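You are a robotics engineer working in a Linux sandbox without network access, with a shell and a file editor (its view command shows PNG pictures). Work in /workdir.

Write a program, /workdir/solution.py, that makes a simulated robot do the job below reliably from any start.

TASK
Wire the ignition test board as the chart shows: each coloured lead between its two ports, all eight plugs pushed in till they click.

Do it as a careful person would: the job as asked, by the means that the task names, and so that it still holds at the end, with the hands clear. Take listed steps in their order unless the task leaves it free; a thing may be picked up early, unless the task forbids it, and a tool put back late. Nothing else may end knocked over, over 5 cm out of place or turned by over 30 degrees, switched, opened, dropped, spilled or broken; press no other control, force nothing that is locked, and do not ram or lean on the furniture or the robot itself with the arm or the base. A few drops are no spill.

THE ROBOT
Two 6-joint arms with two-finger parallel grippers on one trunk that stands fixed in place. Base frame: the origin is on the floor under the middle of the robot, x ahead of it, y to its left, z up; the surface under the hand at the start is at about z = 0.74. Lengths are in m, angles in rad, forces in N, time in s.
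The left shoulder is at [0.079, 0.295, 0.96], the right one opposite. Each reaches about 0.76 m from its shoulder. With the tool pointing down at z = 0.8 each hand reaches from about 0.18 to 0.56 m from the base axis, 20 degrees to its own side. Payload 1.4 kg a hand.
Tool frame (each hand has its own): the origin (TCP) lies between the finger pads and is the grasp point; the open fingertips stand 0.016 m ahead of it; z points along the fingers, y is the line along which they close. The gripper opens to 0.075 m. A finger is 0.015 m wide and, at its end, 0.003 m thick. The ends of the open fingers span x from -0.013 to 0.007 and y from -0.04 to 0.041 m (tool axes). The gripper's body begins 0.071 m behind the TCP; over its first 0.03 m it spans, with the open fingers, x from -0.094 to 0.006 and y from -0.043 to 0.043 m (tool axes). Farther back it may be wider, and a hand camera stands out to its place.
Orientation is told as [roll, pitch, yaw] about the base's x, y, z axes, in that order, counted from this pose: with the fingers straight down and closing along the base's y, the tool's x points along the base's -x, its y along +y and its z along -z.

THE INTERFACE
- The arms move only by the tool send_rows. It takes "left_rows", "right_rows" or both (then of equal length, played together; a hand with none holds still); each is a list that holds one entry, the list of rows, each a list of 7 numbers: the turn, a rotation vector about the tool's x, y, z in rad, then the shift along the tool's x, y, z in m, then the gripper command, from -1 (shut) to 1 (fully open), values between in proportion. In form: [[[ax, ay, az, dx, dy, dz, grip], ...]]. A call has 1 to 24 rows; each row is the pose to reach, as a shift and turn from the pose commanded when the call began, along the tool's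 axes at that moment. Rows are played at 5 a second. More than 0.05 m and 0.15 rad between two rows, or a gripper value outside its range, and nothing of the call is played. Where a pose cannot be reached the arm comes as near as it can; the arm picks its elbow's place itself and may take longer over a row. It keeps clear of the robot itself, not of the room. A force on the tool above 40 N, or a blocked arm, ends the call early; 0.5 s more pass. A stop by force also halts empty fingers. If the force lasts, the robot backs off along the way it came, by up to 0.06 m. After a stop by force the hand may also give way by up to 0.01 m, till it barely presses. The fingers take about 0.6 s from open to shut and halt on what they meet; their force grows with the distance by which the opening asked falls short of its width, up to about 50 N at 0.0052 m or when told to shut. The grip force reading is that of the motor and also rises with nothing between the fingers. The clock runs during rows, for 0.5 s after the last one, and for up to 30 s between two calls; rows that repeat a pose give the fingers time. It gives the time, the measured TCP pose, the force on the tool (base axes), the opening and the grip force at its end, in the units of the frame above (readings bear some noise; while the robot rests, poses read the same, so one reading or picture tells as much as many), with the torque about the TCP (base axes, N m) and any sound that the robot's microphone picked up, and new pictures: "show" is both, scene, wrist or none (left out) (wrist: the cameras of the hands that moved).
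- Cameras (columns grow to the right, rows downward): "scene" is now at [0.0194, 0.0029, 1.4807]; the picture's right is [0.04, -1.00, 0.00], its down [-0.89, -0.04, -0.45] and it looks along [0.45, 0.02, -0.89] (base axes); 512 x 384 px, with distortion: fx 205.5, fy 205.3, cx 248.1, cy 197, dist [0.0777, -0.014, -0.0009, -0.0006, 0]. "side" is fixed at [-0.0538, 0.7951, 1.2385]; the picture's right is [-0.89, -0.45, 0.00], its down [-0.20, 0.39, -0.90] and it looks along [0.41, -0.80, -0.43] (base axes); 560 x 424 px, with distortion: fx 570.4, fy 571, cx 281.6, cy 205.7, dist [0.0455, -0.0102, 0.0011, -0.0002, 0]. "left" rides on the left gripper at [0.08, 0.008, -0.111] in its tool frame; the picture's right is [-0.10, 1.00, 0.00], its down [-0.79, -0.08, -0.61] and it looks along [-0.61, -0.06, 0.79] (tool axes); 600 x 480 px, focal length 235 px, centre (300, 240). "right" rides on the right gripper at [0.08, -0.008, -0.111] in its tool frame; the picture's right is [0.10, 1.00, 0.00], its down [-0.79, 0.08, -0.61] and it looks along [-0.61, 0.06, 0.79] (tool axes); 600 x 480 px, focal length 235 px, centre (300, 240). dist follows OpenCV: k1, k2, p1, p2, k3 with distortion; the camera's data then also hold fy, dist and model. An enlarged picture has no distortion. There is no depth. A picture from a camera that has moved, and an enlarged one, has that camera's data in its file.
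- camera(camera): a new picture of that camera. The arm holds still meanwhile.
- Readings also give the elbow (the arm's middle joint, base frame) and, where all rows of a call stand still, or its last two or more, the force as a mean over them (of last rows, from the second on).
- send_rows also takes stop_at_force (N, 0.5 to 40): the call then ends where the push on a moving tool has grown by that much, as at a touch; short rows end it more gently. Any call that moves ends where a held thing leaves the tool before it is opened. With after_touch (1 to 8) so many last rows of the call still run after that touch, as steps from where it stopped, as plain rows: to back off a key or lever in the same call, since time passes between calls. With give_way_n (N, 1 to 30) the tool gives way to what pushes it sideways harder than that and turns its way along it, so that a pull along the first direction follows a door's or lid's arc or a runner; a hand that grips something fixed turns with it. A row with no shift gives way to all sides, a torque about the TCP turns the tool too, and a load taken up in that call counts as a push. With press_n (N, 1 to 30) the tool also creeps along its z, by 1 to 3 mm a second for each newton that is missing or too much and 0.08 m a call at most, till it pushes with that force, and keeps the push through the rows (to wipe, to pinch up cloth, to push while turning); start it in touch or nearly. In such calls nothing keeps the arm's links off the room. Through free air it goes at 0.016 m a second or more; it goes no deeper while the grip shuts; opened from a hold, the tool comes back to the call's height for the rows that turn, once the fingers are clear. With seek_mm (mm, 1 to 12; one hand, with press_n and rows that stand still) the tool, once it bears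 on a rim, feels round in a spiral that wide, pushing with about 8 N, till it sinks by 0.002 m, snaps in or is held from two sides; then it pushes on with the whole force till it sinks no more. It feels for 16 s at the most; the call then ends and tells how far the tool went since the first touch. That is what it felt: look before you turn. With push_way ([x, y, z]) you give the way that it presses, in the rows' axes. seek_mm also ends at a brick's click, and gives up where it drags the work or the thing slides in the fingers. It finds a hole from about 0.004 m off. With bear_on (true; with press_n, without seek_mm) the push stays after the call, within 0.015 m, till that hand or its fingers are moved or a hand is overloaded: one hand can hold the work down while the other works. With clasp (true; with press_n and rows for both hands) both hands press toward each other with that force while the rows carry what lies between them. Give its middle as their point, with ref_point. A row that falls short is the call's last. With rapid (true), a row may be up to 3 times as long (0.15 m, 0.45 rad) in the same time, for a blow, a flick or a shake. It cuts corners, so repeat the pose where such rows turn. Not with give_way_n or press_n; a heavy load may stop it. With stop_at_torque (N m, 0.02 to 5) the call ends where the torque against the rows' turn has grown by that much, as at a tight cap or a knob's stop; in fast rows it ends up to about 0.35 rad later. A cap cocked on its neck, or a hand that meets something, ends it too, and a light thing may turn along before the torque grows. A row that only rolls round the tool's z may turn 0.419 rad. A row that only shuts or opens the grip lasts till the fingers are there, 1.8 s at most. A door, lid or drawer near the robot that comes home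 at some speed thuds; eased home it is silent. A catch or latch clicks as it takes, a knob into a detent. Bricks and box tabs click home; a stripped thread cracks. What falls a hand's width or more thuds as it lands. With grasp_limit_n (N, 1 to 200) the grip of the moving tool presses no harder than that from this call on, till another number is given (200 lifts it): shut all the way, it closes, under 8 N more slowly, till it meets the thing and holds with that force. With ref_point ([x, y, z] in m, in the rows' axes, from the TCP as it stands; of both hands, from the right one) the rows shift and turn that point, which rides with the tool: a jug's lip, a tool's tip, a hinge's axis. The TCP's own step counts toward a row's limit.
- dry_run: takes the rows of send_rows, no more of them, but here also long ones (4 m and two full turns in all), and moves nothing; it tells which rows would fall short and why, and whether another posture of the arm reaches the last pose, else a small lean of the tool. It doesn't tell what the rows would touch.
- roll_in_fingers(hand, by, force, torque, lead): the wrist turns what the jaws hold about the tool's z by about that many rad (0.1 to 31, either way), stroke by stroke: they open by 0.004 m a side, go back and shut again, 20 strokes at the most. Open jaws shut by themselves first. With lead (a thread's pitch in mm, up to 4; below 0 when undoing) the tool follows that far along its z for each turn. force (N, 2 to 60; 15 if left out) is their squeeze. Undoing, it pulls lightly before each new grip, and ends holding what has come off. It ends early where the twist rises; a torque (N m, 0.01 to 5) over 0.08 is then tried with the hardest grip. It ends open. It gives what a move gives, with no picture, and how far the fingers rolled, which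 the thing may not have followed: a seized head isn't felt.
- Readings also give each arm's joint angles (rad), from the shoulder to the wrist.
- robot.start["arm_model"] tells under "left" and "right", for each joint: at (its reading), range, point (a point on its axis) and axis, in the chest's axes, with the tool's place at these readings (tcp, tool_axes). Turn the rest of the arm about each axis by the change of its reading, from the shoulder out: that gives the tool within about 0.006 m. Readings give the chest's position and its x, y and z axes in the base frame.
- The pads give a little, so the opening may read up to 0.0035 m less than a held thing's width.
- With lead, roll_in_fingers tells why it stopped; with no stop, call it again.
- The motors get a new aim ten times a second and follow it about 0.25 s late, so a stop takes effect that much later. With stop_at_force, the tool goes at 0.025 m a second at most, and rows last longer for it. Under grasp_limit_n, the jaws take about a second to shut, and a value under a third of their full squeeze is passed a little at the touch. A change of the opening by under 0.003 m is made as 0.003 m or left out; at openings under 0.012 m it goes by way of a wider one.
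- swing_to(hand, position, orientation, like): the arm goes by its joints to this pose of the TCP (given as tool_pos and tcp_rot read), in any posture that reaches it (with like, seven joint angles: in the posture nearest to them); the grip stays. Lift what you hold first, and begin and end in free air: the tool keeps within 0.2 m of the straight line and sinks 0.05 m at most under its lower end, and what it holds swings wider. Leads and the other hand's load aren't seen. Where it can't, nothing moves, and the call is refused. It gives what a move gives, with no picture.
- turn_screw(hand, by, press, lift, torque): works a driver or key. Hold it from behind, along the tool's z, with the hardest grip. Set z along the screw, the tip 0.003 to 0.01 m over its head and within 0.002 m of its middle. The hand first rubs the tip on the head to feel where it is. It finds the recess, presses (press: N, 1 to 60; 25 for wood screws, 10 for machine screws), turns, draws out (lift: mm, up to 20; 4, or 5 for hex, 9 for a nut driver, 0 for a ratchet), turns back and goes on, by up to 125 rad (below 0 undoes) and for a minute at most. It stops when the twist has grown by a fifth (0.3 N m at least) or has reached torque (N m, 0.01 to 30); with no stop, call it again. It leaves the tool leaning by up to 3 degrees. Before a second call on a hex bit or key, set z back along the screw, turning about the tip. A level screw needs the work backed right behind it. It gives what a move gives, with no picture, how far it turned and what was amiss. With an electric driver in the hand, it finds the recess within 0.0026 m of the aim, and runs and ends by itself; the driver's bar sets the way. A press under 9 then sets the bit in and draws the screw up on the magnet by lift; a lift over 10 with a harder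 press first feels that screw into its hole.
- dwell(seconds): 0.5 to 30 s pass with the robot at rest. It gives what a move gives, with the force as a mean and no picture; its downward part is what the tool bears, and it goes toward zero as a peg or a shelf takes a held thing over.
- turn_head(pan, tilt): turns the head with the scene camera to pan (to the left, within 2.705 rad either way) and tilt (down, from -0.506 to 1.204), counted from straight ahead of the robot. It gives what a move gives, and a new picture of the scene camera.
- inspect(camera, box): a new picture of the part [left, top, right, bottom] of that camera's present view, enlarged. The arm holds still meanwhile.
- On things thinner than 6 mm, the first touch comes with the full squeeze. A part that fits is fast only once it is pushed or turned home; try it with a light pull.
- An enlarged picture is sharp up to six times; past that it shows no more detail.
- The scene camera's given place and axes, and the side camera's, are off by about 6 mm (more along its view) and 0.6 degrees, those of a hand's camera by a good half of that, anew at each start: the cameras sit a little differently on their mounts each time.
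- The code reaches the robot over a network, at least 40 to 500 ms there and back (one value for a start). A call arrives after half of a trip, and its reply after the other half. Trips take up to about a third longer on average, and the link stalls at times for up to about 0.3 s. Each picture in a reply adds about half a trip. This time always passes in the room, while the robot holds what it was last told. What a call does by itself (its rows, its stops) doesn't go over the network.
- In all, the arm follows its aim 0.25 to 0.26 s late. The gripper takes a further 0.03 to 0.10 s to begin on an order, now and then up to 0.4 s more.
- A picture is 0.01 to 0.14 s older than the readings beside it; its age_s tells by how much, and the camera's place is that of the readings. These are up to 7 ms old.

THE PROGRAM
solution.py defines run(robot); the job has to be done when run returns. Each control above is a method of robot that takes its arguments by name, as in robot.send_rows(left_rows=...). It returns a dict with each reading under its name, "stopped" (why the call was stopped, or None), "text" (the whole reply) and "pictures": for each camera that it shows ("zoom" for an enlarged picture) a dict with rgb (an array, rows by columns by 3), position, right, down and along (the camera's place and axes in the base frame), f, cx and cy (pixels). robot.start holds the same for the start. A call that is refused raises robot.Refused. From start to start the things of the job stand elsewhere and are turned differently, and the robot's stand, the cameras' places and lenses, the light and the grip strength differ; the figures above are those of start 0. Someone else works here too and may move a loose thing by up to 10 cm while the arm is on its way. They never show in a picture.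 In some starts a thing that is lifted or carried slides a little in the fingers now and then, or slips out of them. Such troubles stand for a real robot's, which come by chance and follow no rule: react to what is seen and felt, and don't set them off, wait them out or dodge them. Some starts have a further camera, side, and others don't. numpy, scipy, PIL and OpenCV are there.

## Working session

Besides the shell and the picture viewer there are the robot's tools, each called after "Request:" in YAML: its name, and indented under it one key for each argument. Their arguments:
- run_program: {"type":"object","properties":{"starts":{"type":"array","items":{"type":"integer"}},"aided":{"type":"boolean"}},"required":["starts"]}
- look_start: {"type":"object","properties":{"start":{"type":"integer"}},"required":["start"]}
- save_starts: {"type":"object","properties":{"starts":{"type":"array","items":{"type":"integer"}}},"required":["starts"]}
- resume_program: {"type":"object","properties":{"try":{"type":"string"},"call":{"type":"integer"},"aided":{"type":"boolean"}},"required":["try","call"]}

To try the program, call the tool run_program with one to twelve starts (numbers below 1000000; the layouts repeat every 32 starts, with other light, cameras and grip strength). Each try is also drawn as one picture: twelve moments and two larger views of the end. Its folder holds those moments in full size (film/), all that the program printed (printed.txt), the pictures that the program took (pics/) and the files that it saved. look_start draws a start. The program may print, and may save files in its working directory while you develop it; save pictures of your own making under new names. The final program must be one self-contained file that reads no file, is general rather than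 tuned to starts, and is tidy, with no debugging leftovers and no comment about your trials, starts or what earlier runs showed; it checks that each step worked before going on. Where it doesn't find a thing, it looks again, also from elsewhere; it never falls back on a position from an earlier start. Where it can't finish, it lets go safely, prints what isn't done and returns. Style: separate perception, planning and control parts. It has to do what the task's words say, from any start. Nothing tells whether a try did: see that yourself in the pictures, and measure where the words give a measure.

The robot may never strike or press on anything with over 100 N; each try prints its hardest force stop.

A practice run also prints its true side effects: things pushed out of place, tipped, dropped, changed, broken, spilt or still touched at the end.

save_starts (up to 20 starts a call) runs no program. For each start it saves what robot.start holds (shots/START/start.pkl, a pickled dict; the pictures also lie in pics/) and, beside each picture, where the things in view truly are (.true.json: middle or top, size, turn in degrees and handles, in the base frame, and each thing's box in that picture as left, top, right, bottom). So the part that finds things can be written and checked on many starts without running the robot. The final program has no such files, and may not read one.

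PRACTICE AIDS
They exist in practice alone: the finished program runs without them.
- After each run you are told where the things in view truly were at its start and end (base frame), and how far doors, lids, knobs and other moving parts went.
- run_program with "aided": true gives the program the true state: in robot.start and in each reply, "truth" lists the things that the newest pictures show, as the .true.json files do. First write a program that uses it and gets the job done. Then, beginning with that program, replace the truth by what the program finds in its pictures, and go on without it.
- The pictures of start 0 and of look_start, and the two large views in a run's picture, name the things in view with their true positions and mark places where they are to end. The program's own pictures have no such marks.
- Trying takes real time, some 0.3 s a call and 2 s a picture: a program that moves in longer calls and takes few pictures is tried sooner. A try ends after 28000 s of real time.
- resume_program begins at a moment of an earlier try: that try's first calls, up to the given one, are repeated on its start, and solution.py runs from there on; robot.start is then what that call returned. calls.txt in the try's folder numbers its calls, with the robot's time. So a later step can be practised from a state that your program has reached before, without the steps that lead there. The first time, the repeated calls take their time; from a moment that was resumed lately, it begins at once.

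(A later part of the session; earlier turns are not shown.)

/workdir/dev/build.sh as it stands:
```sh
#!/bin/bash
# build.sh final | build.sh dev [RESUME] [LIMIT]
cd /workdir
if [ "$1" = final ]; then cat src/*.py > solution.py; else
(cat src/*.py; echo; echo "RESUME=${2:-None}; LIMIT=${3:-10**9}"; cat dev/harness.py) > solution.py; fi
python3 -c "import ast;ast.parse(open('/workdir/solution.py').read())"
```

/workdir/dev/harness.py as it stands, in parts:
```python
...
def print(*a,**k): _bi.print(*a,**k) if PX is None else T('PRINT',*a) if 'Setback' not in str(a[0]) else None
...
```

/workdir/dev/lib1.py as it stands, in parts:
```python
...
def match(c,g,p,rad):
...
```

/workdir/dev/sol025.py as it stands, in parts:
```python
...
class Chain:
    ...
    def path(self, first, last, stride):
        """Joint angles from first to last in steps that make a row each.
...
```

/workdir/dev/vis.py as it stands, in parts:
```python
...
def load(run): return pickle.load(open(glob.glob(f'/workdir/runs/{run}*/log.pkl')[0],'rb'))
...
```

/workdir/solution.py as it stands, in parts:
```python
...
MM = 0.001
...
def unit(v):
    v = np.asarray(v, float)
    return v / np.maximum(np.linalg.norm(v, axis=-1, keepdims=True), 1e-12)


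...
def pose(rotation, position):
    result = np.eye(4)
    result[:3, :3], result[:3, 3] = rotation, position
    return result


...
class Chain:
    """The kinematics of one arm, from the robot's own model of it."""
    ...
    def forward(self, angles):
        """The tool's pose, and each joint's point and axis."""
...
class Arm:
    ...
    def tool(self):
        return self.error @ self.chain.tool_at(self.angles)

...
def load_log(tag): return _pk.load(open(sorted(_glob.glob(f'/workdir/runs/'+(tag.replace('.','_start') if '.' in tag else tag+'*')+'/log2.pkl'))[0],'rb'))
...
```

View /workdir/runs/025_start1/film.png

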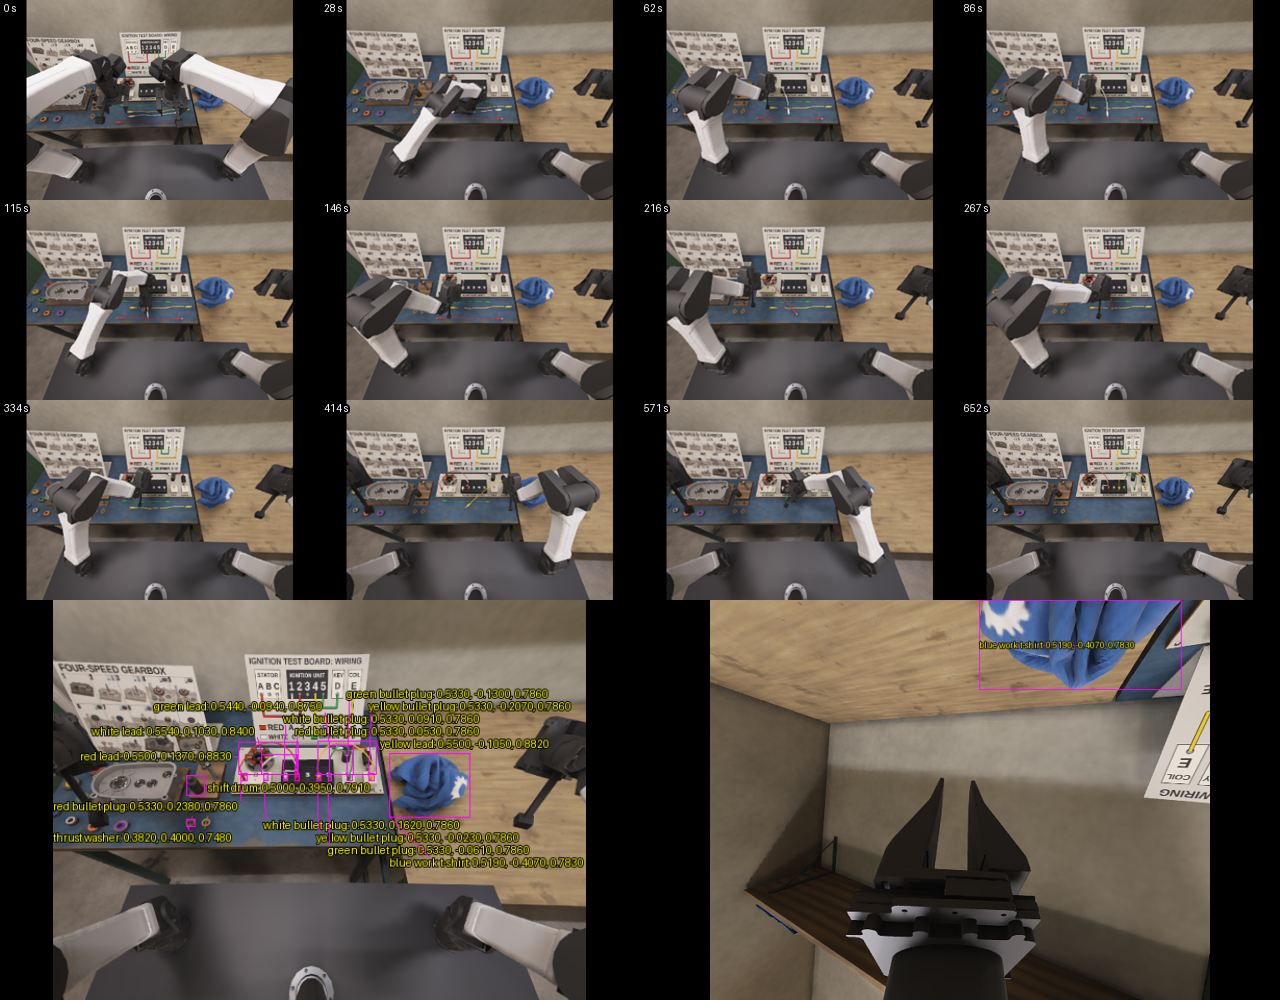

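```bash
cd /workdir; cat > dev/picks.py <<'E'
import sys,glob,re
for run in sys.argv[1:]:
  for d in sorted(glob.glob(f'/workdir/runs/{run}*')):
    try: L=open(d+'/trace.txt').read().split('\n')
    except: continue
    cur=None
    def flush(end):
        if cur and cur['p']:
            P=cur['p']; a=P[0]; b=P[-1]
            if a[5]>8 or len(P)>5 or 'SET' in end:
                print(d[-10:].replace('_start','.'),cur['n'],cur['w'],cur['g'],'n',len(P),'xy',a[0],a[1],'hd',a[3],'dips',' '.join(str(p[5]) for p in P),'mv %.0f'%(((a[0]-b[0])**2+(a[1]-b[1])**2)**.5),'dh',(b[3]-a[3]+180)%360-180,end)
    for l in L:
        w=l.split()
        if len(w)<2 or not w[0].isdigit(): continue
        if w[1]=='CHOOSE': cur=dict(n=w[0],w=w[3][0]+w[4][0]+w[5],p=[],g='')
        elif cur is None: continue
        elif w[1]=='replan': cur['g']=w[2][4:]+'/'+w[3][4:]
        elif w[1]=='plug' and w[2]!='None':
            m=re.search(r'\[(\S+) (\S+) (\S+)\] hd(\S+) dip(\S+) .*?(?:\] dip(\S+))? miss',l)
            cur['p'].append([round(float(x)) if x else -99 for x in m.groups()])
        elif w[1]=='held': flush(' '.join([w[2],w[3],w[5]])); cur=None
        elif w[1]=='SETBACK': flush('SET '+' '.join(w[2:6])); cur=None
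E
python3 dev/picks.py 025 | cut -c1-150
python3 - <<'E'
import glob,re,numpy as np
from collections import defaultdict
D=defaultdict(list)
for d in sorted(glob.glob('/workdir/runs/02[35]_*')):
    col=None
    for l in open(d+'/trace.txt'):
        w=l.split()
        if len(w)>4 and w[1]=='CHOOSE': col=w[4]
        m=re.search(r'held.*truth-err\[(\S+) (\S+) (\S+)\] dip(\d+)',l)
        if m and int(m[4])>80: D[col,d[-10:]].append([float(x) for x in m.groups()[:3]])
for c in ('white','red','yellow','green'):
    print(c,' '.join('%s:%.1f±%.1f'%(k[1][-8:].replace('_start','.'),np.median(v,0)[0],np.std(np.clip(v,-4,4),0)[0]) for k,v in D.items() if k[0]==c))
E
grep -l seek runs/*/calls.txt | head -3
```

```text
025.0 50 lw1 33/-0 n 6 xy -105 24 hd -147 dips 36 36 36 19 22 22 mv 3 dh -32 out12.5 deep6.2 lean30.7
025.0 123 lr2 29/20 n 6 xy -117 5 hd -138 dips 18 18 18 14 13 13 mv 4 dh -18 out11.6 deep3.6 lean28.8
025.0 176 lr2 33/-0 n 5 xy 1 39 hd -150 dips 88 88 88 88 88 mv 3 dh 30 out11.9 deep8.8 lean39.5
025.0 334 rg5 29/-12 n 13 xy -72 33 hd 141 dips 24 25 25 24 24 24 24 24 24 23 24 24 24 mv 8 dh 0 out9.7 deep5.6 lean30.9
025.1 79 lw1 33/-0 n 8 xy -176 41 hd -177 dips 20 20 20 21 17 17 17 15 mv 0 dh 2 out9.2 deep6.5 lean31.8
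025.1 120 rgD 33/12 n 12 xy -80 -99 hd -91 dips 0 0 0 0 0 0 0 0 1 1 1 1 mv 5 dh 0 SET could not get the
025.1 184 lr2 33/6 n 6 xy -159 -11 hd -143 dips 3 3 3 3 3 3 mv 4 dh 1 out10.8 deep4.5 lean33.1
025.1 206 rr2 15/-12 n 6 xy -116 12 hd -172 dips 10 10 10 10 10 10 mv 1 dh 0 out10.9 deep4.9 lean15.8
025.1 230 lr2 33/0 n 5 xy -131 -65 hd -120 dips 11 11 11 11 11 mv 3 dh 0 out11.9 deep5.4 lean33.9
025.1 374 rgD 29/12 n 6 xy -77 -99 hd -91 dips 1 1 1 1 1 1 mv 4 dh 0 out9.3 deep2.6 lean26.8
025.1 420 rg5 33/-20 n 7 xy -58 52 hd 129 dips 31 31 31 31 31 28 27 mv 4 dh 0 out11.8 deep3.5 lean28.0
025.2 10 rgD 29/-0 n 7 xy -94 -239 hd -93 dips 0 0 0 0 0 0 0 mv 1 dh 1 out12.5 deep5.4 lean29.4
025.2 92 lg5 29/-12 n 4 xy -62 70 hd 128 dips 22 22 22 22 mv 1 dh 1 out11.7 deep4.8 lean26.3
025.2 330 lwC 33/0 n 12 xy -187 136 hd -165 dips 17 17 12 6 0 -1 -1 0 0 0 0 0 mv 20 dh -5 SET could not get the
025.2 358 lwC 33/0 n 13 xy -193 156 hd -174 dips 5 0 0 0 0 0 0 0 0 0 0 0 0 mv 36 dh 4 SET could not get the
025.2 457 lrA 33/-0 n 7 xy -144 263 hd 84 dips 0 0 0 0 0 0 0 mv 1 dh 0 out10.3 deep5.2 lean34.5
025.3 79 lwC 33/-0 n 12 xy -138 146 hd -139 dips 15 12 11 9 8 8 8 7 6 1 0 0 mv 53 dh -47 SET could not get the
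025.3 107 lwC 33/-30 n 7 xy -200 114 hd -159 dips 15 15 15 14 13 13 15 mv 10 dh 12 SET lost sight of the
025.3 269 ry4 33/-30 n 13 xy -91 47 hd 131 dips 9 9 9 11 8 12 13 16 7 5 5 6 7 mv 7 dh -1 SET could not get the
025.3 299 ly4 5/0 n 12 xy -95 50 hd 130 dips 6 6 6 6 6 6 6 6 6 6 6 6 mv 4 dh 0 out12.5 deep6.2 lean4.9
025.3 335 ry4 33/0 n 8 xy -147 46 hd 129 dips 0 0 0 0 0 0 0 0 mv 8 dh 3 out12.0 deep1.2 lean33.2
025.3 361 rg5 33/-20 n 8 xy -70 70 hd 126 dips 15 15 15 16 16 18 12 11 mv 6 dh -5 out11.6 deep4.7 lean27.1
025.3 419 ry4 15/0 n 5 xy -81 42 hd 145 dips 19 19 19 19 19 mv 6 dh 1 out11.4 deep6.6 lean17.5
025.3 441 ly4 33/-0 n 6 xy -136 27 hd 151 dips 18 19 19 19 17 17 mv 7 dh -1 out9.1 deep5.0 lean30.8
025.3 480 lrA 33/20 n 8 xy -195 260 hd 86 dips 0 0 0 0 0 0 0 0 mv 6 dh 0 out11.4 deep1.6 lean34.9
025.3 612 lrA 33/-0 n 11 xy 1 223 hd 174 dips 86 86 86 86 86 86 86 87 87 87 87 mv 1 dh 79 out10.3 deep6.3 lean31.7
025.6 10 rwC 33/-0 n 6 xy -159 -216 hd -94 dips 0 0 0 0 0 0 mv 9 dh 0 out12.5 deep4.8 lean33.9
025.6 189 rw1 15/-6 n 7 xy -99 23 hd 142 dips 7 7 5 5 6 6 6 mv 7 dh 0 out11.5 deep5.8 lean18.6
025.6 215 lw1 33/-0 n 5 xy -131 0 hd 163 dips 31 30 30 30 31 mv 2 dh 5 SET the left hand does
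025.6 232 rw1 33/0 n 6 xy -107 -7 hd 164 dips 19 19 19 19 19 14 mv 12 dh -2 out11.8 deep5.4 lean28.1
025.6 327 rw1 33/0 n 13 xy -104 -34 hd -171 dips 27 27 26 26 26 17 17 19 14 15 14 16 8 mv 25 dh -8 out8.4 deep5.1 lean23.6
025.6 524 rgD 33/0 n 5 xy -133 -224 hd -172 dips 29 29 22 23 22 mv 6 dh 3 out12.2 deep4.2 lean32.4
025.6 612 rgD 33/-0 n 12 xy -134 -181 hd 168 dips 18 18 17 15 10 6 7 7 8 8 8 8 mv 12 dh 6 SET could not get the
025.6 642 rgD 33/0 n 6 xy -115 -187 hd 165 dips 21 15 16 15 15 15 mv 4 dh 4 out10.7 deep6.6 lean32.6
025.6 706 ryE 33/-0 n 6 xy -120 -228 hd -96 dips 1 1 1 1 1 1 mv 8 dh 0 out10.1 deep5.3 lean33.7
025.6 756 ry4 5/-0 n 6 xy -106 30 hd 142 dips 2 2 2 2 2 2 mv 7 dh 0 out11.1 deep6.5 lean6.2
025.8 72 rg5 29/-20 n 5 xy -85 44 hd 146 dips 18 18 18 18 19 mv 8 dh -2 out9.6 deep7.4 lean30.5
025.8 109 lwC 33/6 n 10 xy -212 152 hd 102 dips 0 0 0 0 0 0 0 0 0 0 mv 1 dh 0 out12.5 deep4.6 lean33.3
025.8 162 rw1 15/-0 n 9 xy -58 32 hd 171 dips 26 26 24 23 20 17 17 17 19 mv 27 dh 9 out14.2 deep6.7 lean14.7
025.8 192 lw1 33/0 n 10 xy -108 -51 hd -132 dips 19 19 15 7 1 1 3 1 2 2 mv 13 dh -4 SET the left arm was
025.8 217 rw1 29/-0 n 4 xy -96 -46 hd -138 dips 17 17 15 9 mv 4 dh -1 SET the right arm was
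025.8 231 lw1 29/30 n 9 xy -85 -42 hd -142 dips 17 9 14 7 6 0 -5 -4 -2 mv 14 dh 52 SET the left arm was
025.8 254 rw1 25/20 n 8 xy -73 -76 hd -117 dips 9 9 9 7 7 2 4 3 mv 4 dh 1 SET the right arm was
025.8 289 rw1 25/30 n 1 xy -71 -73 hd -116 dips 6 mv 0 dh 0 SET the right arm was
025.8 301 rw1 25/30 n 1 xy -71 -73 hd -115 dips 6 mv 0 dh 0 SET the right arm was
025.8 313 rw1 25/20 n 7 xy -71 -74 hd -115 dips 7 7 7 7 7 4 4 mv 8 dh -1 SET the right arm was
025.8 338 rw1 25/30 n 3 xy -70 -73 hd -115 dips 6 6 6 mv 9 dh 0 SET the white plug lies
white 3.0:0.6±0.5 3.1:1.4±0.5 3.4:0.4±0.5 3.7:0.9±1.3 5.0:0.6±0.2 5.1:1.4±0.8 5.2:-0.1±1.4 5.3:0.6±0.9 5.6:1.4±1.1 5.8:0.7±0.4
red 3.0:1.4±0.3 3.1:1.4±0.5 3.4:1.9±0.4 3.7:1.6±1.1 5.0:1.5±0.9 5.1:1.6±0.7 5.2:1.5±0.7 5.3:2.0±0.9 5.6:2.1±0.3
yellow 3.1:1.5±0.9 3.4:2.2±0.5 3.7:1.6±1.2 5.0:0.4±0.2 5.1:1.2±0.9 5.2:2.5±1.3 5.3:1.9±0.5 5.6:2.2±0.8
green 3.1:2.0±0.1 3.4:1.7±0.5 3.7:1.4±0.8 5.0:1.5±1.1 5.1:1.4±0.5 5.2:2.2±0.7 5.3:2.0±0.7 5.6:1.8±0.9 5.8:2.1±0.4
```

```bash
cd /workdir; cat > dev/entries.py <<'E'
import glob,re,sys,numpy as np
for run in sys.argv[1:]:
 for d in sorted(glob.glob(f'/workdir/runs/{run}_*')):
    L=open(d+'/trace.txt').read().split('\n'); out=[]; col=None
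    for i,l in enumerate(L):
        w=l.split()
        if len(w)>4 and w[1]=='CHOOSE': col=w[4][0]
        m=re.search(r'held.*truth-err\[(\S+) (\S+) (\S+)\] dip(\d+)',l)
        if m and int(m[4])>80:
            a=re.search(r'tip\[(\S+) (\S+) (\S+)\]',L[i-1]); b=re.search(r'tip\[(\S+) (\S+) (\S+)\]',L[i+1])
            if a and b and float(b[3])<1.5 and float(a[3])>1:
                c=re.search(r'tip\[(\S+) (\S+) (\S+)\]',L[i+2])
                z=float(b[3]); z2=float(c[3]) if c else z
                out.append(f"{col}e{float(m[1])-.5:.1f}:{a[1]},{a[2]}>{b[1]},{b[2]},{min(z,z2)}")
    print(d[-8:],'  '.join(out))
E
python3 dev/entries.py 025; grep -h -A1 "press -0" runs/025_*/trace.txt | grep -oE "tip\[[^]]*-1[345]\.[0-9]\]" | tr '\n' ' '; python3 - <<'E'
import sys; sys.path.insert(0,'/workdir')
import pickle,glob
L=pickle.load(open('/workdir/runs/039_start8/log2.pkl','rb'))
for run in ('036','037','038'):
  L=pickle.load(open(f'/workdir/runs/{run}_start8/log2.pkl','rb'))
  for n,k,r in L:
    if n=='dry_run': print(run,list(r.keys())[:8],repr(r['text'][:260]))
E
```

```text
5_start0 we0.0:-0.6,0.2>-0.4,-0.2,-1.4  we0.2:-0.3,0.2>-0.1,0.1,-2.5  re0.5:0.8,0.2>-0.2,0.6,-2.0  re0.8:0.9,0.8>-0.0,-0.0,-2.1  re1.3:0.3,-0.4>-0.2,0.7,-2.0  ye0.1:1.2,-0.1>-1.2,-0.1,-1.1  ye-0.3:-0.5,0.1>0.7,0.0,-2.1  ge-0.7:-0.3,-0.6>-0.4,0.5,-1.6  ge2.2:0.7,0.5>-0.9,0.2,-2.0
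5_start1 we-0.8:0.7,-0.4>-1.3,-1.0,-0.7  we-0.1:-0.8,-0.8>-3.0,0.9,-0.4  we1.2:1.1,-0.5>0.7,1.0,-0.9  we1.4:0.7,-0.3>-0.3,-0.6,-1.4  we0.7:0.8,-0.1>0.9,-0.2,-1.1  re1.6:0.3,-0.3>-0.6,0.2,-2.4  re0.6:0.8,-0.0>0.4,0.0,-1.4  ye0.8:0.6,-0.9>0.1,-1.3,-1.1  ye-0.5:0.5,-0.5>0.8,0.0,-2.3  ge1.7:0.6,-0.8>-1.4,-1.7,-1.3  ge1.4:-0.0,-1.0>-0.6,0.6,-1.3  ge0.2:10.7,1.0>4.5,3.3,-0.0  ge0.7:0.3,0.9>0.1,-0.1,-2.5
5_start2 ge1.7:0.9,0.6>-0.7,0.1,-1.7  ye-0.1:0.9,-1.0>-0.5,-0.3,-2.0  ge1.8:0.2,0.8>-0.1,0.6,-1.7  ye3.0:0.6,-1.0>-1.6,-1.4,-1.1  ye3.3:16.3,-1.5>12.5,-2.0,0.2  ye3.4:-0.9,-0.4>-1.3,-0.0,-1.0  ye2.2:0.5,-0.4>-1.2,-1.0,-1.5  ye2.7:12.6,-2.9>8.0,-3.7,-0.9  we2.8:0.1,0.6>-2.0,-1.0,-2.0  we-0.9:-1.8,-0.0>-2.7,1.3,-0.5  we-1.0:1.4,-0.5>1.5,0.4,-1.8  re1.1:0.2,0.7>-0.0,0.7,-1.5  re1.3:14.3,2.3>10.4,2.9,-0.6  re0.9:-0.1,0.3>0.1,-0.0,-2.4
5_start3 we2.3:0.1,1.1>-0.8,0.3,-2.2  we-0.2:0.3,-1.0>-1.1,0.0,-0.5  we0.1:-0.8,-0.8>-1.2,-0.7,-0.6  we-0.3:2.4,-0.1>-0.1,0.5,-1.5  ge0.9:0.7,1.0>-0.4,-0.6,-1.7  ye2.1:0.9,0.7>-1.3,-1.4,-1.2  ge2.1:0.1,-0.0>-2.7,-2.1,-0.6  ge3.0:-0.7,0.6>-1.6,-0.7,-1.8  ye1.3:1.1,-0.4>-0.4,-0.2,-2.1  re1.6:-0.6,0.1>-0.9,-0.1,-2.0  re0.4:0.4,0.4>0.0,0.4,-1.5  re1.0:-0.3,0.1>-0.7,0.2,-2.6
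5_start6 we-1.2:-1.6,0.3>-2.5,-0.0,-0.5  we-0.4:1.5,0.8>1.5,0.0,-2.4  we-0.9:12.4,4.6>15.1,10.3,-0.4  we1.9:-0.8,-0.8>-1.7,0.9,-2.0  we-0.6:0.5,0.4>-0.4,1.2,-1.0  we-0.1:0.7,-0.1>-0.1,-0.4,-1.2  we1.7:0.1,0.0>0.4,-0.4,-0.9  we2.4:-1.0,-0.4>-1.3,0.3,-2.1  we1.3:0.4,0.5>-0.5,-0.0,-1.1  re1.5:0.5,-0.9>-0.9,1.7,-1.1  ge1.9:0.1,-1.1>-1.1,0.2,-1.2  ge2.0:16.8,9.7>13.9,8.3,-1.1  ge2.0:-0.3,-0.5>-0.5,0.2,-1.6  ge1.8:1.0,-0.7>0.1,0.7,-1.6  ye2.9:1.1,-0.6>-0.2,0.5,-1.0  ye2.5:-1.5,-0.2>-1.4,-0.2,-1.8  ye1.0:0.2,0.6>-0.7,0.8,-1.6
5_start8 ge2.0:-0.3,0.5>-0.1,-0.2,-1.2  ge2.3:-0.5,0.4>-0.8,0.7,-1.2  ge1.2:0.7,0.6>0.1,-0.1,-1.6  we-0.2:1.2,-0.7>0.2,-1.0,-1.0
tip[0.8 -0.1 -14.6] tip[0.2 -0.1 -14.4] tip[-0.8 0.1 -13.6] tip[-0.7 -0.0 -14.7] tip[0.2 0.1 -14.2] tip[0.1 -0.1 -14.4] tip[0.2 0.0 -14.3] tip[-1.0 -0.1 -14.0] tip[-1.2 0.0 -14.5] tip[-0.4 0.2 -14.4] tip[-0.8 0.1 -14.8] tip[0.1 0.1 -14.4] tip[0.1 0.0 -14.7] tip[0.9 0.1 -14.4] tip[0.3 -0.1 -14.3] tip[-0.2 -0.0 -14.5] tip[-1.7 0.0 -14.4] tip[0.0 -0.2 -14.4] tip[0.3 -0.2 -14.4] tip[-1.2 0.3 -14.2] tip[-1.9 -0.2 -14.8] tip[1.8 -0.2 -14.3] tip[-1.4 0.2 -14.8] tip[0.2 -0.1 -14.4] tip[-0.5 -0.0 -14.6] tip[0.8 -0.1 -14.3] tip[-0.3 -0.1 -14.6] tip[-0.9 0.1 -14.6] tip[-1.9 -0.2 -14.3] tip[-1.0 -0.1 -14.6] tip[-0.9 -0.0 -14.6] tip[-0.4 0.1 -14.6] tip[0.7 -0.1 -14.4] tip[196.1 93.9 -13.5] tip[0.6 -0.1 -13.2] tip[0.9 -0.1 -14.4] tip[-1.1 -0.1 -14.8] tip[-1.5 0.1 -14.2] tip[-1.0 -0.2 -14.7] tip[-2.1 -0.1 -14.9] tip[-0.7 -0.0 -14.8] tip[0.5 -0.2 -14.2] 036 ['stopped', 'text', 'every row is in reach', 'truth', 'pictures'] 'every row is in reach'
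036 ['stopped', 'text', 'every row is in reach', 'truth', 'pictures'] 'every row is in reach'
036 ['stopped', 'text', 'right hand would fall short', 'truth', 'pictures'] "right hand would fall short: row 6, 7, 8, 9, 10, 11, 12 (row 6: the arm would meet the robot's body; short by 0.007 m and 0.017 rad; another posture of the arm reaches the last pose)"
036 ['stopped', 'text', 'every row is in reach', 'truth', 'pictures'] 'every row is in reach'
036 ['stopped', 'text', 'every row is in reach', 'truth', 'pictures'] 'every row is in reach'
036 ['stopped', 'text', 'right hand would fall short', 'truth', 'pictures'] "right hand would fall short: row 6, 7, 8, 9, 12 (row 6: the arm would meet the robot's body; short by 0.003 m and 0.017 rad; another posture of the arm reaches the last pose)"
036 ['stopped', 'text', 'right hand would fall short', 'truth', 'pictures'] "right hand would fall short: row 6, 7, 8, 9, 10, 11, 12 (row 6: the arm would meet the robot's body; short by 0.012 m and 0.035 rad; another posture of the arm reaches the last pose)"
036 ['stopped', 'text', 'right hand would fall short', 'truth', 'pictures'] "right hand would fall short: row 6, 7, 8, 9, 10, 11, 12 (row 6: the arm would meet the robot's body; short by 0.026 m and 0.087 rad; another posture of the arm reaches the last pose)"
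038 ['stopped', 'text', 'every row is in reach', 'truth', 'pictures'] 'every row is in reach'
038 ['stopped', 'text', 'every row is in reach', 'truth', 'pictures'] 'every row is in reach'
038 ['stopped', 'text', 'every row is in reach', 'truth', 'pictures'] 'every row is in reach'
```

```bash
cd /workdir; dev/build.sh dev; cat > dev/t50.py <<'E'
import sys; sys.path.insert(0,'/workdir')
from solution import *
import re
for tag in ('025.0','025.2','025.3','025.6','025.8'):
    L=load_log(tag); st=L[0][2]
    ch={h:Chain(st['arm_model'][h],pose(np.transpose(st['chest axes']),st['chest position'])) for h in ('left','right')}
    bends=[]
    for n,(name,kw,r) in enumerate(L):
        if name!='send_rows': continue
        h='left' if 'left_rows' in kw else 'right'; rows=kw[h+'_rows'][0]; q=np.array(r[h+'_joint angles'])[ch[h].joints]
        s,e,w=ch[h].forward(q)[1][1:4]; bend=np.arccos(unit(e-s)@unit(w-e))
        if 'out of reach' in r['text']: print(tag,n,len(rows),re.search(r'reach: (.*?) \(row \d+: (.{12}).*short by (.*?)\)',r['text']).groups(),np.round(q,2),bool(r['stopped']))
        if len(rows)==1 and rows[0][6]==-1 and abs(np.array(rows[0][:6])).max()<1e-6: bends.append('%.2f'%bend)
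        if r['stopped'] and 'force on' in r['stopped']: bends.append('!%s:%.2f'%(re.search(r'at (\d+) N',r['stopped'])[1],bend))
    print(tag,' '.join(bends))
print(ch['left'].limits.T, np.round(ch['left'].points,3))
E
python3 dev/t50.py
```

```text
Traceback (most recent call last):
  File "/workdir/dev/t50.py", line 12, in <module>
    if 'out of reach' in r['text']: print(tag,n,len(rows),re.search(r'reach: (.*?) \(row \d+: (.{12}).*short by (.*?)\)',r['text']).groups(),np.round(q,2),bool(r['stopped']))
                                                          ^^^^^^^^^^^^^^^^^^^^^^^^^^^^^^^^^^^^^^^^^^^^^^^^^^^^^^^^^^^^^^^^^^^^^^^^^^^^^^^^
AttributeError: 'NoneType' object has no attribute 'groups'
```

```bash
cd /workdir; sed -i "s/re.search(r'reach: (.\*?) \\\\(row \\\\d+: (.{12}).\*short by (.\*?)\\\\)',r\['text'\]).groups()/re.sub(r'\\\\(row \\\\d+: |\\\\(1 is at the shoulder\\\\)|the arm would meet the|, approached as far as the arm can','',[l for l in r['text'].split('\\\\n') if 'out of' in l][0].split('reach')[1])/" dev/t50.py; python3 dev/t50.py
```

```text
025.0 158 6 : row 4  robot's body; short by 0.018 m and 0.07 rad) [ 0.61  0.4   2.58 -0.83  1.88  0.21] False
025.0 1.72 1.17 1.82 1.66 !40:2.30 !44:2.31 !46:2.32 1.45 1.28 1.25 1.12 0.81 1.01
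025.2 211 17 : row 12 joint 4 at its end ; short by 0.004 m and 0.017 rad) [0.4  0.76 1.25 1.52 1.5  0.06] False
025.2 284 23 : row 18 joint 4 at its end ; short by 0.006 m and 0.035 rad) [ 0.73  0.7   1.38  1.52  1.85 -0.51] False
025.2 0.89 1.46 0.78 1.03 1.04 1.29 0.99 1.74 2.03 1.00
025.3 26 24 : row 16  robot's body; short by 0.004 m and 0.105 rad) [0.86 0.33 2.16 0.79 2.33 1.17] False
025.3 517 4 : row 4  robot's body; short by 0.034 m and 0.105 rad) [ 0.24  0.21  2.78 -0.9   1.74  0.15] True
025.3 518 5 : row 3  robot's body; short by 0.006 m and 0.017 rad) [ 0.25  0.17  2.79 -0.81  1.73  0.17] False
025.3 519 6 : row 1  robot's body; short by 0.033 m and 0.122 rad) [ 0.25  0.17  2.79 -0.81  1.73  0.17] False
025.3 651 1 : row 1  robot's body; short by 0.006 m and 0.017 rad) [ 0.24  0.29  2.76 -0.97  1.74  0.14] True
025.3 1.34 1.47 1.74 1.20 1.52 2.41 1.50 1.45 1.61 1.07 1.18 1.95 !41:2.53 1.58 1.70 2.16
025.6 146 24 : row 4 joint 4 at its end ; short by 0.034 m and 0.017 rad) [ 0.62  0.51  1.62  1.52  2.1  -0.94] False
025.6 323 2 : row 2 joint 4 at its end ; short by 0.007 m and 0.017 rad) [ 0.64  1.17  0.9   1.53  1.66 -0.35] False
025.6 417 1 : row 1  robot's body; short by 0.03 m and 0.087 rad) [ 0.35  0.44  2.4  -0.38  1.85  0.21] True
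025.6 518 15 : row 10 joint 4 at its end ; short by 0.012 m and 0.07 rad) [0.07 0.59 1.28 1.53 1.61 0.1 ] False
025.6 559 6 : row 6  robot's body; short by 0.035 m and 0.122 rad) [ 0.33  0.51  2.34 -0.57  1.8   0.21] True
025.6 607 17 : row 4 joint 4 at its end ; short by 0.005 m and 0.0 rad) [ 0.25  0.31  1.57  1.53  1.64 -0.52] False
025.6 675 6 : row 6  robot's body; short by 0.037 m and 0.14 rad) [ 0.33  0.52  2.35 -0.61  1.8   0.19] True
025.6 1.55 0.80 1.00 0.68 0.64 0.41 1.48 0.89 1.39 1.10 1.37 0.96 1.05
025.8 39 5 : row 4  robot's body; short by 0.007 m and 0.035 rad) [ 0.71  0.38  2.52 -0.8   1.96  0.33] True
025.8 40 6 : row 4  robot's body; short by 0.02 m and 0.07 rad) [ 0.7   0.35  2.52 -0.74  1.89  0.34] False
025.8 228 21 : row 5 joint 4 at its end ; short by 0.013 m and 0.0 rad) [0.81 0.88 0.55 1.34 1.45 0.12] False
025.8 330 21 : row 5 joint 4 at its end ; short by 0.024 m and 0.017 rad) [ 0.94  0.9   0.61  1.4   1.91 -0.11] False
025.8 1.25 !42:2.23 1.33 1.81 0.63 !40:1.25 !40:0.30 !40:2.31 !224:0.10 !46:0.19 !43:0.27 !40:0.34 !40:0.35 !40:0.32 !180:0.35
[[-2.58309 -1.53589  0.03491 -1.53589  0.03491 -2.05949]
 [ 3.01942  2.05949  3.05433  1.53589  3.10669  2.05949]] [[0.06  0.3   0.919]
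 [0.079 0.295 0.96 ]
 [0.129 0.282 1.219]
 [0.373 0.22  1.197]
 [0.411 0.21  1.123]
 [0.373 0.219 1.088]]
```

```bash
cd /workdir; cat > dev/t51.py <<'E'
import sys; sys.path.insert(0,'/workdir')
from solution import *
import re
for tag in ('025.0','025.1','025.2','025.3','025.6','025.8'):
    L=load_log(tag); st=L[0][2]
    ch={h:Chain(st['arm_model'][h],pose(np.transpose(st['chest axes']),st['chest position'])) for h in ('left','right')}
    out={'left':[],'right':[]}
    for l in open('runs/'+tag.replace('.','_start')+'/trace.txt'):
        m=re.match(r'\s*(\d+)  loc  err\[(.*?)\]\[(.*?)\]',l)
        if not m: continue
        n=int(m[1]); h=L[n][1]['camera']; r=next(e[2] for e in L[n::-1] if e[0]=='send_rows')
        q=np.array(r[h+'_joint angles'])[ch[h].joints]; tool,pts,_=ch[h].forward(q)
        d=np.array(m[2].split(),float)*MM; w=np.radians(np.array(m[3].split(),float))
        off=d+np.cross(w,pts[3]-tool[:3,3]); out[h].append(off@unit(pts[3]-pts[1])*1e3)
    print(tag,{h:' '.join('%.0f'%x for x in v) for h,v in out.items()})
E
python3 dev/t51.py; sed -n '/^192 CHOOSE/,/^254 /p' runs/025_start8/trace.txt | cut -c1-130
```

```text
025.0 {'left': '-2 -1 -2 -0 -1 -2 -3', 'right': '2 2 4 2 2'}
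025.1 {'left': '-18 -21 -19 -21 -22', 'right': '-7 -10 -9 -11 -9 -7 -10 -8 -12'}
025.2 {'left': '-9 -11 -9 -9 -9 -9 -11', 'right': '4 5 5 5'}
025.3 {'left': '20 27 27 28 24 19 20 26 23 22 24 26 27 26', 'right': '23 17 20 17 17 14 14 15'}
025.6 {'left': '-1 -6 -3 -3', 'right': '-19 -24 -22 -24 -25 -24 -25 -26 -21 -23 -19 -23'}
025.8 {'left': '7 4 8 6 6 5 5 6 6', 'right': '9 6 4 3 3 5 3 4 3 4 3'}
192 CHOOSE t=241 left white 1 -21.76 [-105.6 -50.5 -34.8] hd-136 dip2 truth-err[1.7 0.5 -3.1] dip19 lean15 roll6 c8.1 crowd [0.0, 
194  loc  err[0.5 2.1 -1.0][1.9 2.6 3.0]
195  plug [-107.9 -50.8 -29.9] hd-132 dip18 sh0.85 truth-err[-0.1 -0.0 0.2] dip19 miss [5.3 4.5 -53.1]
195  replan lean33 roll-0 c0.0
197  plug [-109.3 -49.3 -30.6] hd-131 dip18 sh0.75 truth-err[-1.4 1.5 -0.4] dip19 miss [1.8 3.9 -23.8]
197  replan lean33 roll0 c0.0
199  plug [-110.1 -48.6 -31.4] hd-132 dip13 sh0.77 truth-err[-3.5 2.2 0.3] dip15 miss [-0.3 1.2 -9.7]
201  plug [-109.6 -47.5 -33.0] hd-132 dip5 sh0.79 truth-err[-3.0 2.2 -0.5] dip7 miss [-1.7 -0.1 -3.3]
203  plug [-104.6 -44.9 -37.0] hd-133 dip-0 sh0.77 truth-err[-3.1 2.8 -3.0] dip1 miss [-6.9 1.7 -19.9]
205  plug [-102.0 -42.9 -38.5] hd-135 dip-0 sh0.76 truth-err[-2.6 2.9 -4.5] dip1 miss [-12.0 -1.4 -32.6]
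207  plug [-101.6 -42.0 -40.8] hd-135 dip1 sh0.77 truth-err[-2.2 3.8 -7.0] dip3 miss [-14.5 -0.7 -38.8]
209  plug [-102.0 -41.8 -41.3] hd-135 dip1 sh0.77 truth-err[-2.6 4.0 -7.3] dip1 miss [-12.0 -2.3 -33.4]
211  plug [-101.6 -41.1 -43.4] hd-135 dip2 sh0.80 truth-err[-2.2 4.8 -9.6] dip2 miss [-14.2 -2.6 -39.3]
213  plug [-100.9 -40.4 -43.2] hd-136 dip1 sh0.78 truth-err[-2.6 5.5 -9.3] dip2 miss [-12.0 -3.0 -32.9]
214 TXT ['stopped in row 4 (left hand): the force on the tool passed its limit at 40 N (the readings are from after the stop); the
214 SETBACK the left arm was stopped on its way
217  stands white True 0.54
217 CHOOSE t=273 right white 1 -21.37 [-93.9 -45.1 -35.0] hd-142 dip3 truth-err[2.0 0.3 -2.2] dip17 lean5 roll0 c8.2 crowd [0.0, 0
219  loc  err[9.4 -29.8 -1.3][-4.8 1.3 2.9]
220  plug [-95.8 -45.5 -30.6] hd-138 dip13 sh0.78 truth-err[0.5 -0.4 1.0] dip17 miss [-11.5 -5.7 -48.7]
220  replan lean25 roll0 c1.2
222  plug [-96.4 -48.9 -34.2] hd-138 dip16 sh0.89 truth-err[-0.0 -3.7 -2.8] dip17 miss [0.3 -2.0 -24.3]
222  replan lean29 roll-0 c0.7
224  plug [-95.3 -50.2 -35.1] hd-139 dip14 sh0.90 truth-err[0.9 -4.9 -3.6] dip15 miss [-1.0 -1.2 -10.0]
226  plug [-94.3 -49.6 -36.2] hd-139 dip8 sh0.91 truth-err[0.8 -4.5 -3.0] dip9 miss [0.6 -0.9 -2.4]
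227 TXT ['stopped in row 3 (right hand): the force on the tool passed its limit at 40 N (the readings are from after the stop); th
227 SETBACK the right arm was stopped on its way
228 TXT ['right hand out of reach, approached as far as the arm can: row 5 (row 5: joint 4 at its end (1 is at the shoulder); shor
228 SETBACK the right arm was stopped on its way
231  stands white True 0.5
231 CHOOSE t=290 left white 1 -19.13 [-82.5 -41.9 -34.7] hd-145 dip4 truth-err[2.2 0.7 -2.1] dip17 lean5 roll-0 c8.2 crowd [0.0, 0
233  loc  err[0.1 3.0 -1.4][1.5 1.9 3.1]
234  plug [-85.0 -42.5 -30.2] hd-142 dip13 sh0.80 truth-err[0.0 -0.0 1.4] dip17 miss [3.6 2.9 -39.4]
234  replan lean29 roll20 c0.5
236  plug [-85.7 -39.0 -35.8] hd-133 dip9 sh0.88 truth-err[-0.1 3.8 -3.7] dip9 miss [12.2 2.7 2.2]
238  plug [-78.4 -43.6 -34.2] hd-129 dip13 sh0.84 truth-err[-1.4 2.9 -2.5] dip14 miss [13.5 15.5 -6.0]
240  plug [-77.6 -48.7 -33.8] hd-120 dip8 sh0.89 truth-err[-2.9 1.2 -0.6] dip7 miss [11.9 3.4 -1.3]
240  replan lean29 roll30 c1.4
242  plug [-79.9 -44.7 -32.9] hd-110 dip6 sh0.88 truth-err[-4.3 0.8 -0.5] dip6 miss [9.1 2.5 -1.2]
244  plug [-79.0 -52.3 -31.4] hd-106 dip0 sh0.88 truth-err[-4.1 1.1 2.6] dip0 miss [4.9 3.3 -3.3]
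246  plug [-81.4 -53.2 -32.0] hd-99 dip-3 sh0.86 truth-err[-3.8 -0.0 1.3] dip-5 miss [4.1 -2.4 -7.7]
248  plug [-82.2 -55.0 -30.6] hd-93 dip-3 sh0.86 truth-err[-4.0 0.2 2.7] dip-4 miss [3.8 0.7 -6.7]
250  plug [-82.8 -56.4 -29.8] hd-90 dip-2 sh0.84 truth-err[-5.3 -0.3 3.3] dip-2 miss [4.5 3.6 -4.8]
251 TXT ['stopped in row 4 (left hand): the force on the tool passed its limit at 40 N (the readings are from after the stop); the
251 SETBACK the left arm was stopped on its way
254  stands white True 0.52
```

```bash
cd /workdir; python3 - <<'E'
import glob,re,numpy as np
R=[]
for d in sorted(glob.glob('/workdir/runs/02[35]_*')):
    for l in open(d+'/trace.txt'):
        m=re.search(r'CHOOSE t=\S+ \w+ (\w+) \S+ (\S+) \[(\S+) (\S+) .*hd(\S+) dip(\S+) truth-err\[(.*?)\] dip(\S+)',l)
        if m and float(m[2])<-10: R.append((m[1][0],int(m[6]),int(float(m[8])),int(m[5])))
for c in 'wgry': print(c,' '.join(f'{a}/{b}' for k,a,b,h in R if k==c))
for cs in ('wg','ry'):
    A=np.array([(a,b) for k,a,b,h in R if k in cs and b<60 and a<60]); print(cs,np.polyfit(A[:,0],A[:,1],1),np.std(A[:,0]-A[:,1]),A[:,1].mean(),A[:,1].std())
E
```

```text
w 59/27 -2/32 5/18 53/36 54/19 60/13 11/36 9/20 8/17 3/5 1/0 6/17 0/15 0/2 4/6 15/32 7/19 15/27 10/26 12/26 2/19 3/17 4/17 26/9 28/6 28/6 29/6 31/6 31/6 28/7 27/7 26/6 29/6 27/6
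g 37/25 35/25 33/25 37/25 33/25 38/18 37/18 39/18 58/10 59/9 51/90 51/90 37/20 42/17 49/25 30/22 1/24 10/31 33/22 -6/15 6/29 25/29 2/18 2/21 0/18
r 34/16 30/16 37/11 37/11 41/11 39/11 40/11 38/11 38/11 45/12 47/12 50/3 42/3 39/3 40/3 39/3 49/12 2/0 49/2 4/18 88/88 88/88 -2/3 9/10 0/11 -2/0 70/87 73/86 73/86
y 40/0 35/0 36/3 44/0 58/0 -1/0 -3/0 -2/0 66/0 4/3 27/19 29/0 -8/0 -12/0 -6/0 0/0 -3/0 -4/0 -3/9 29/6 -10/0 3/19 5/21 -2/2 -4/0
wg [1.28643845e-02 1.74505047e+01] 19.86721706166997 17.732142857142858 9.117273776872612
ry [0.07086382 4.48643273] 20.90519896461165 5.958333333333333 6.441914613598111
```

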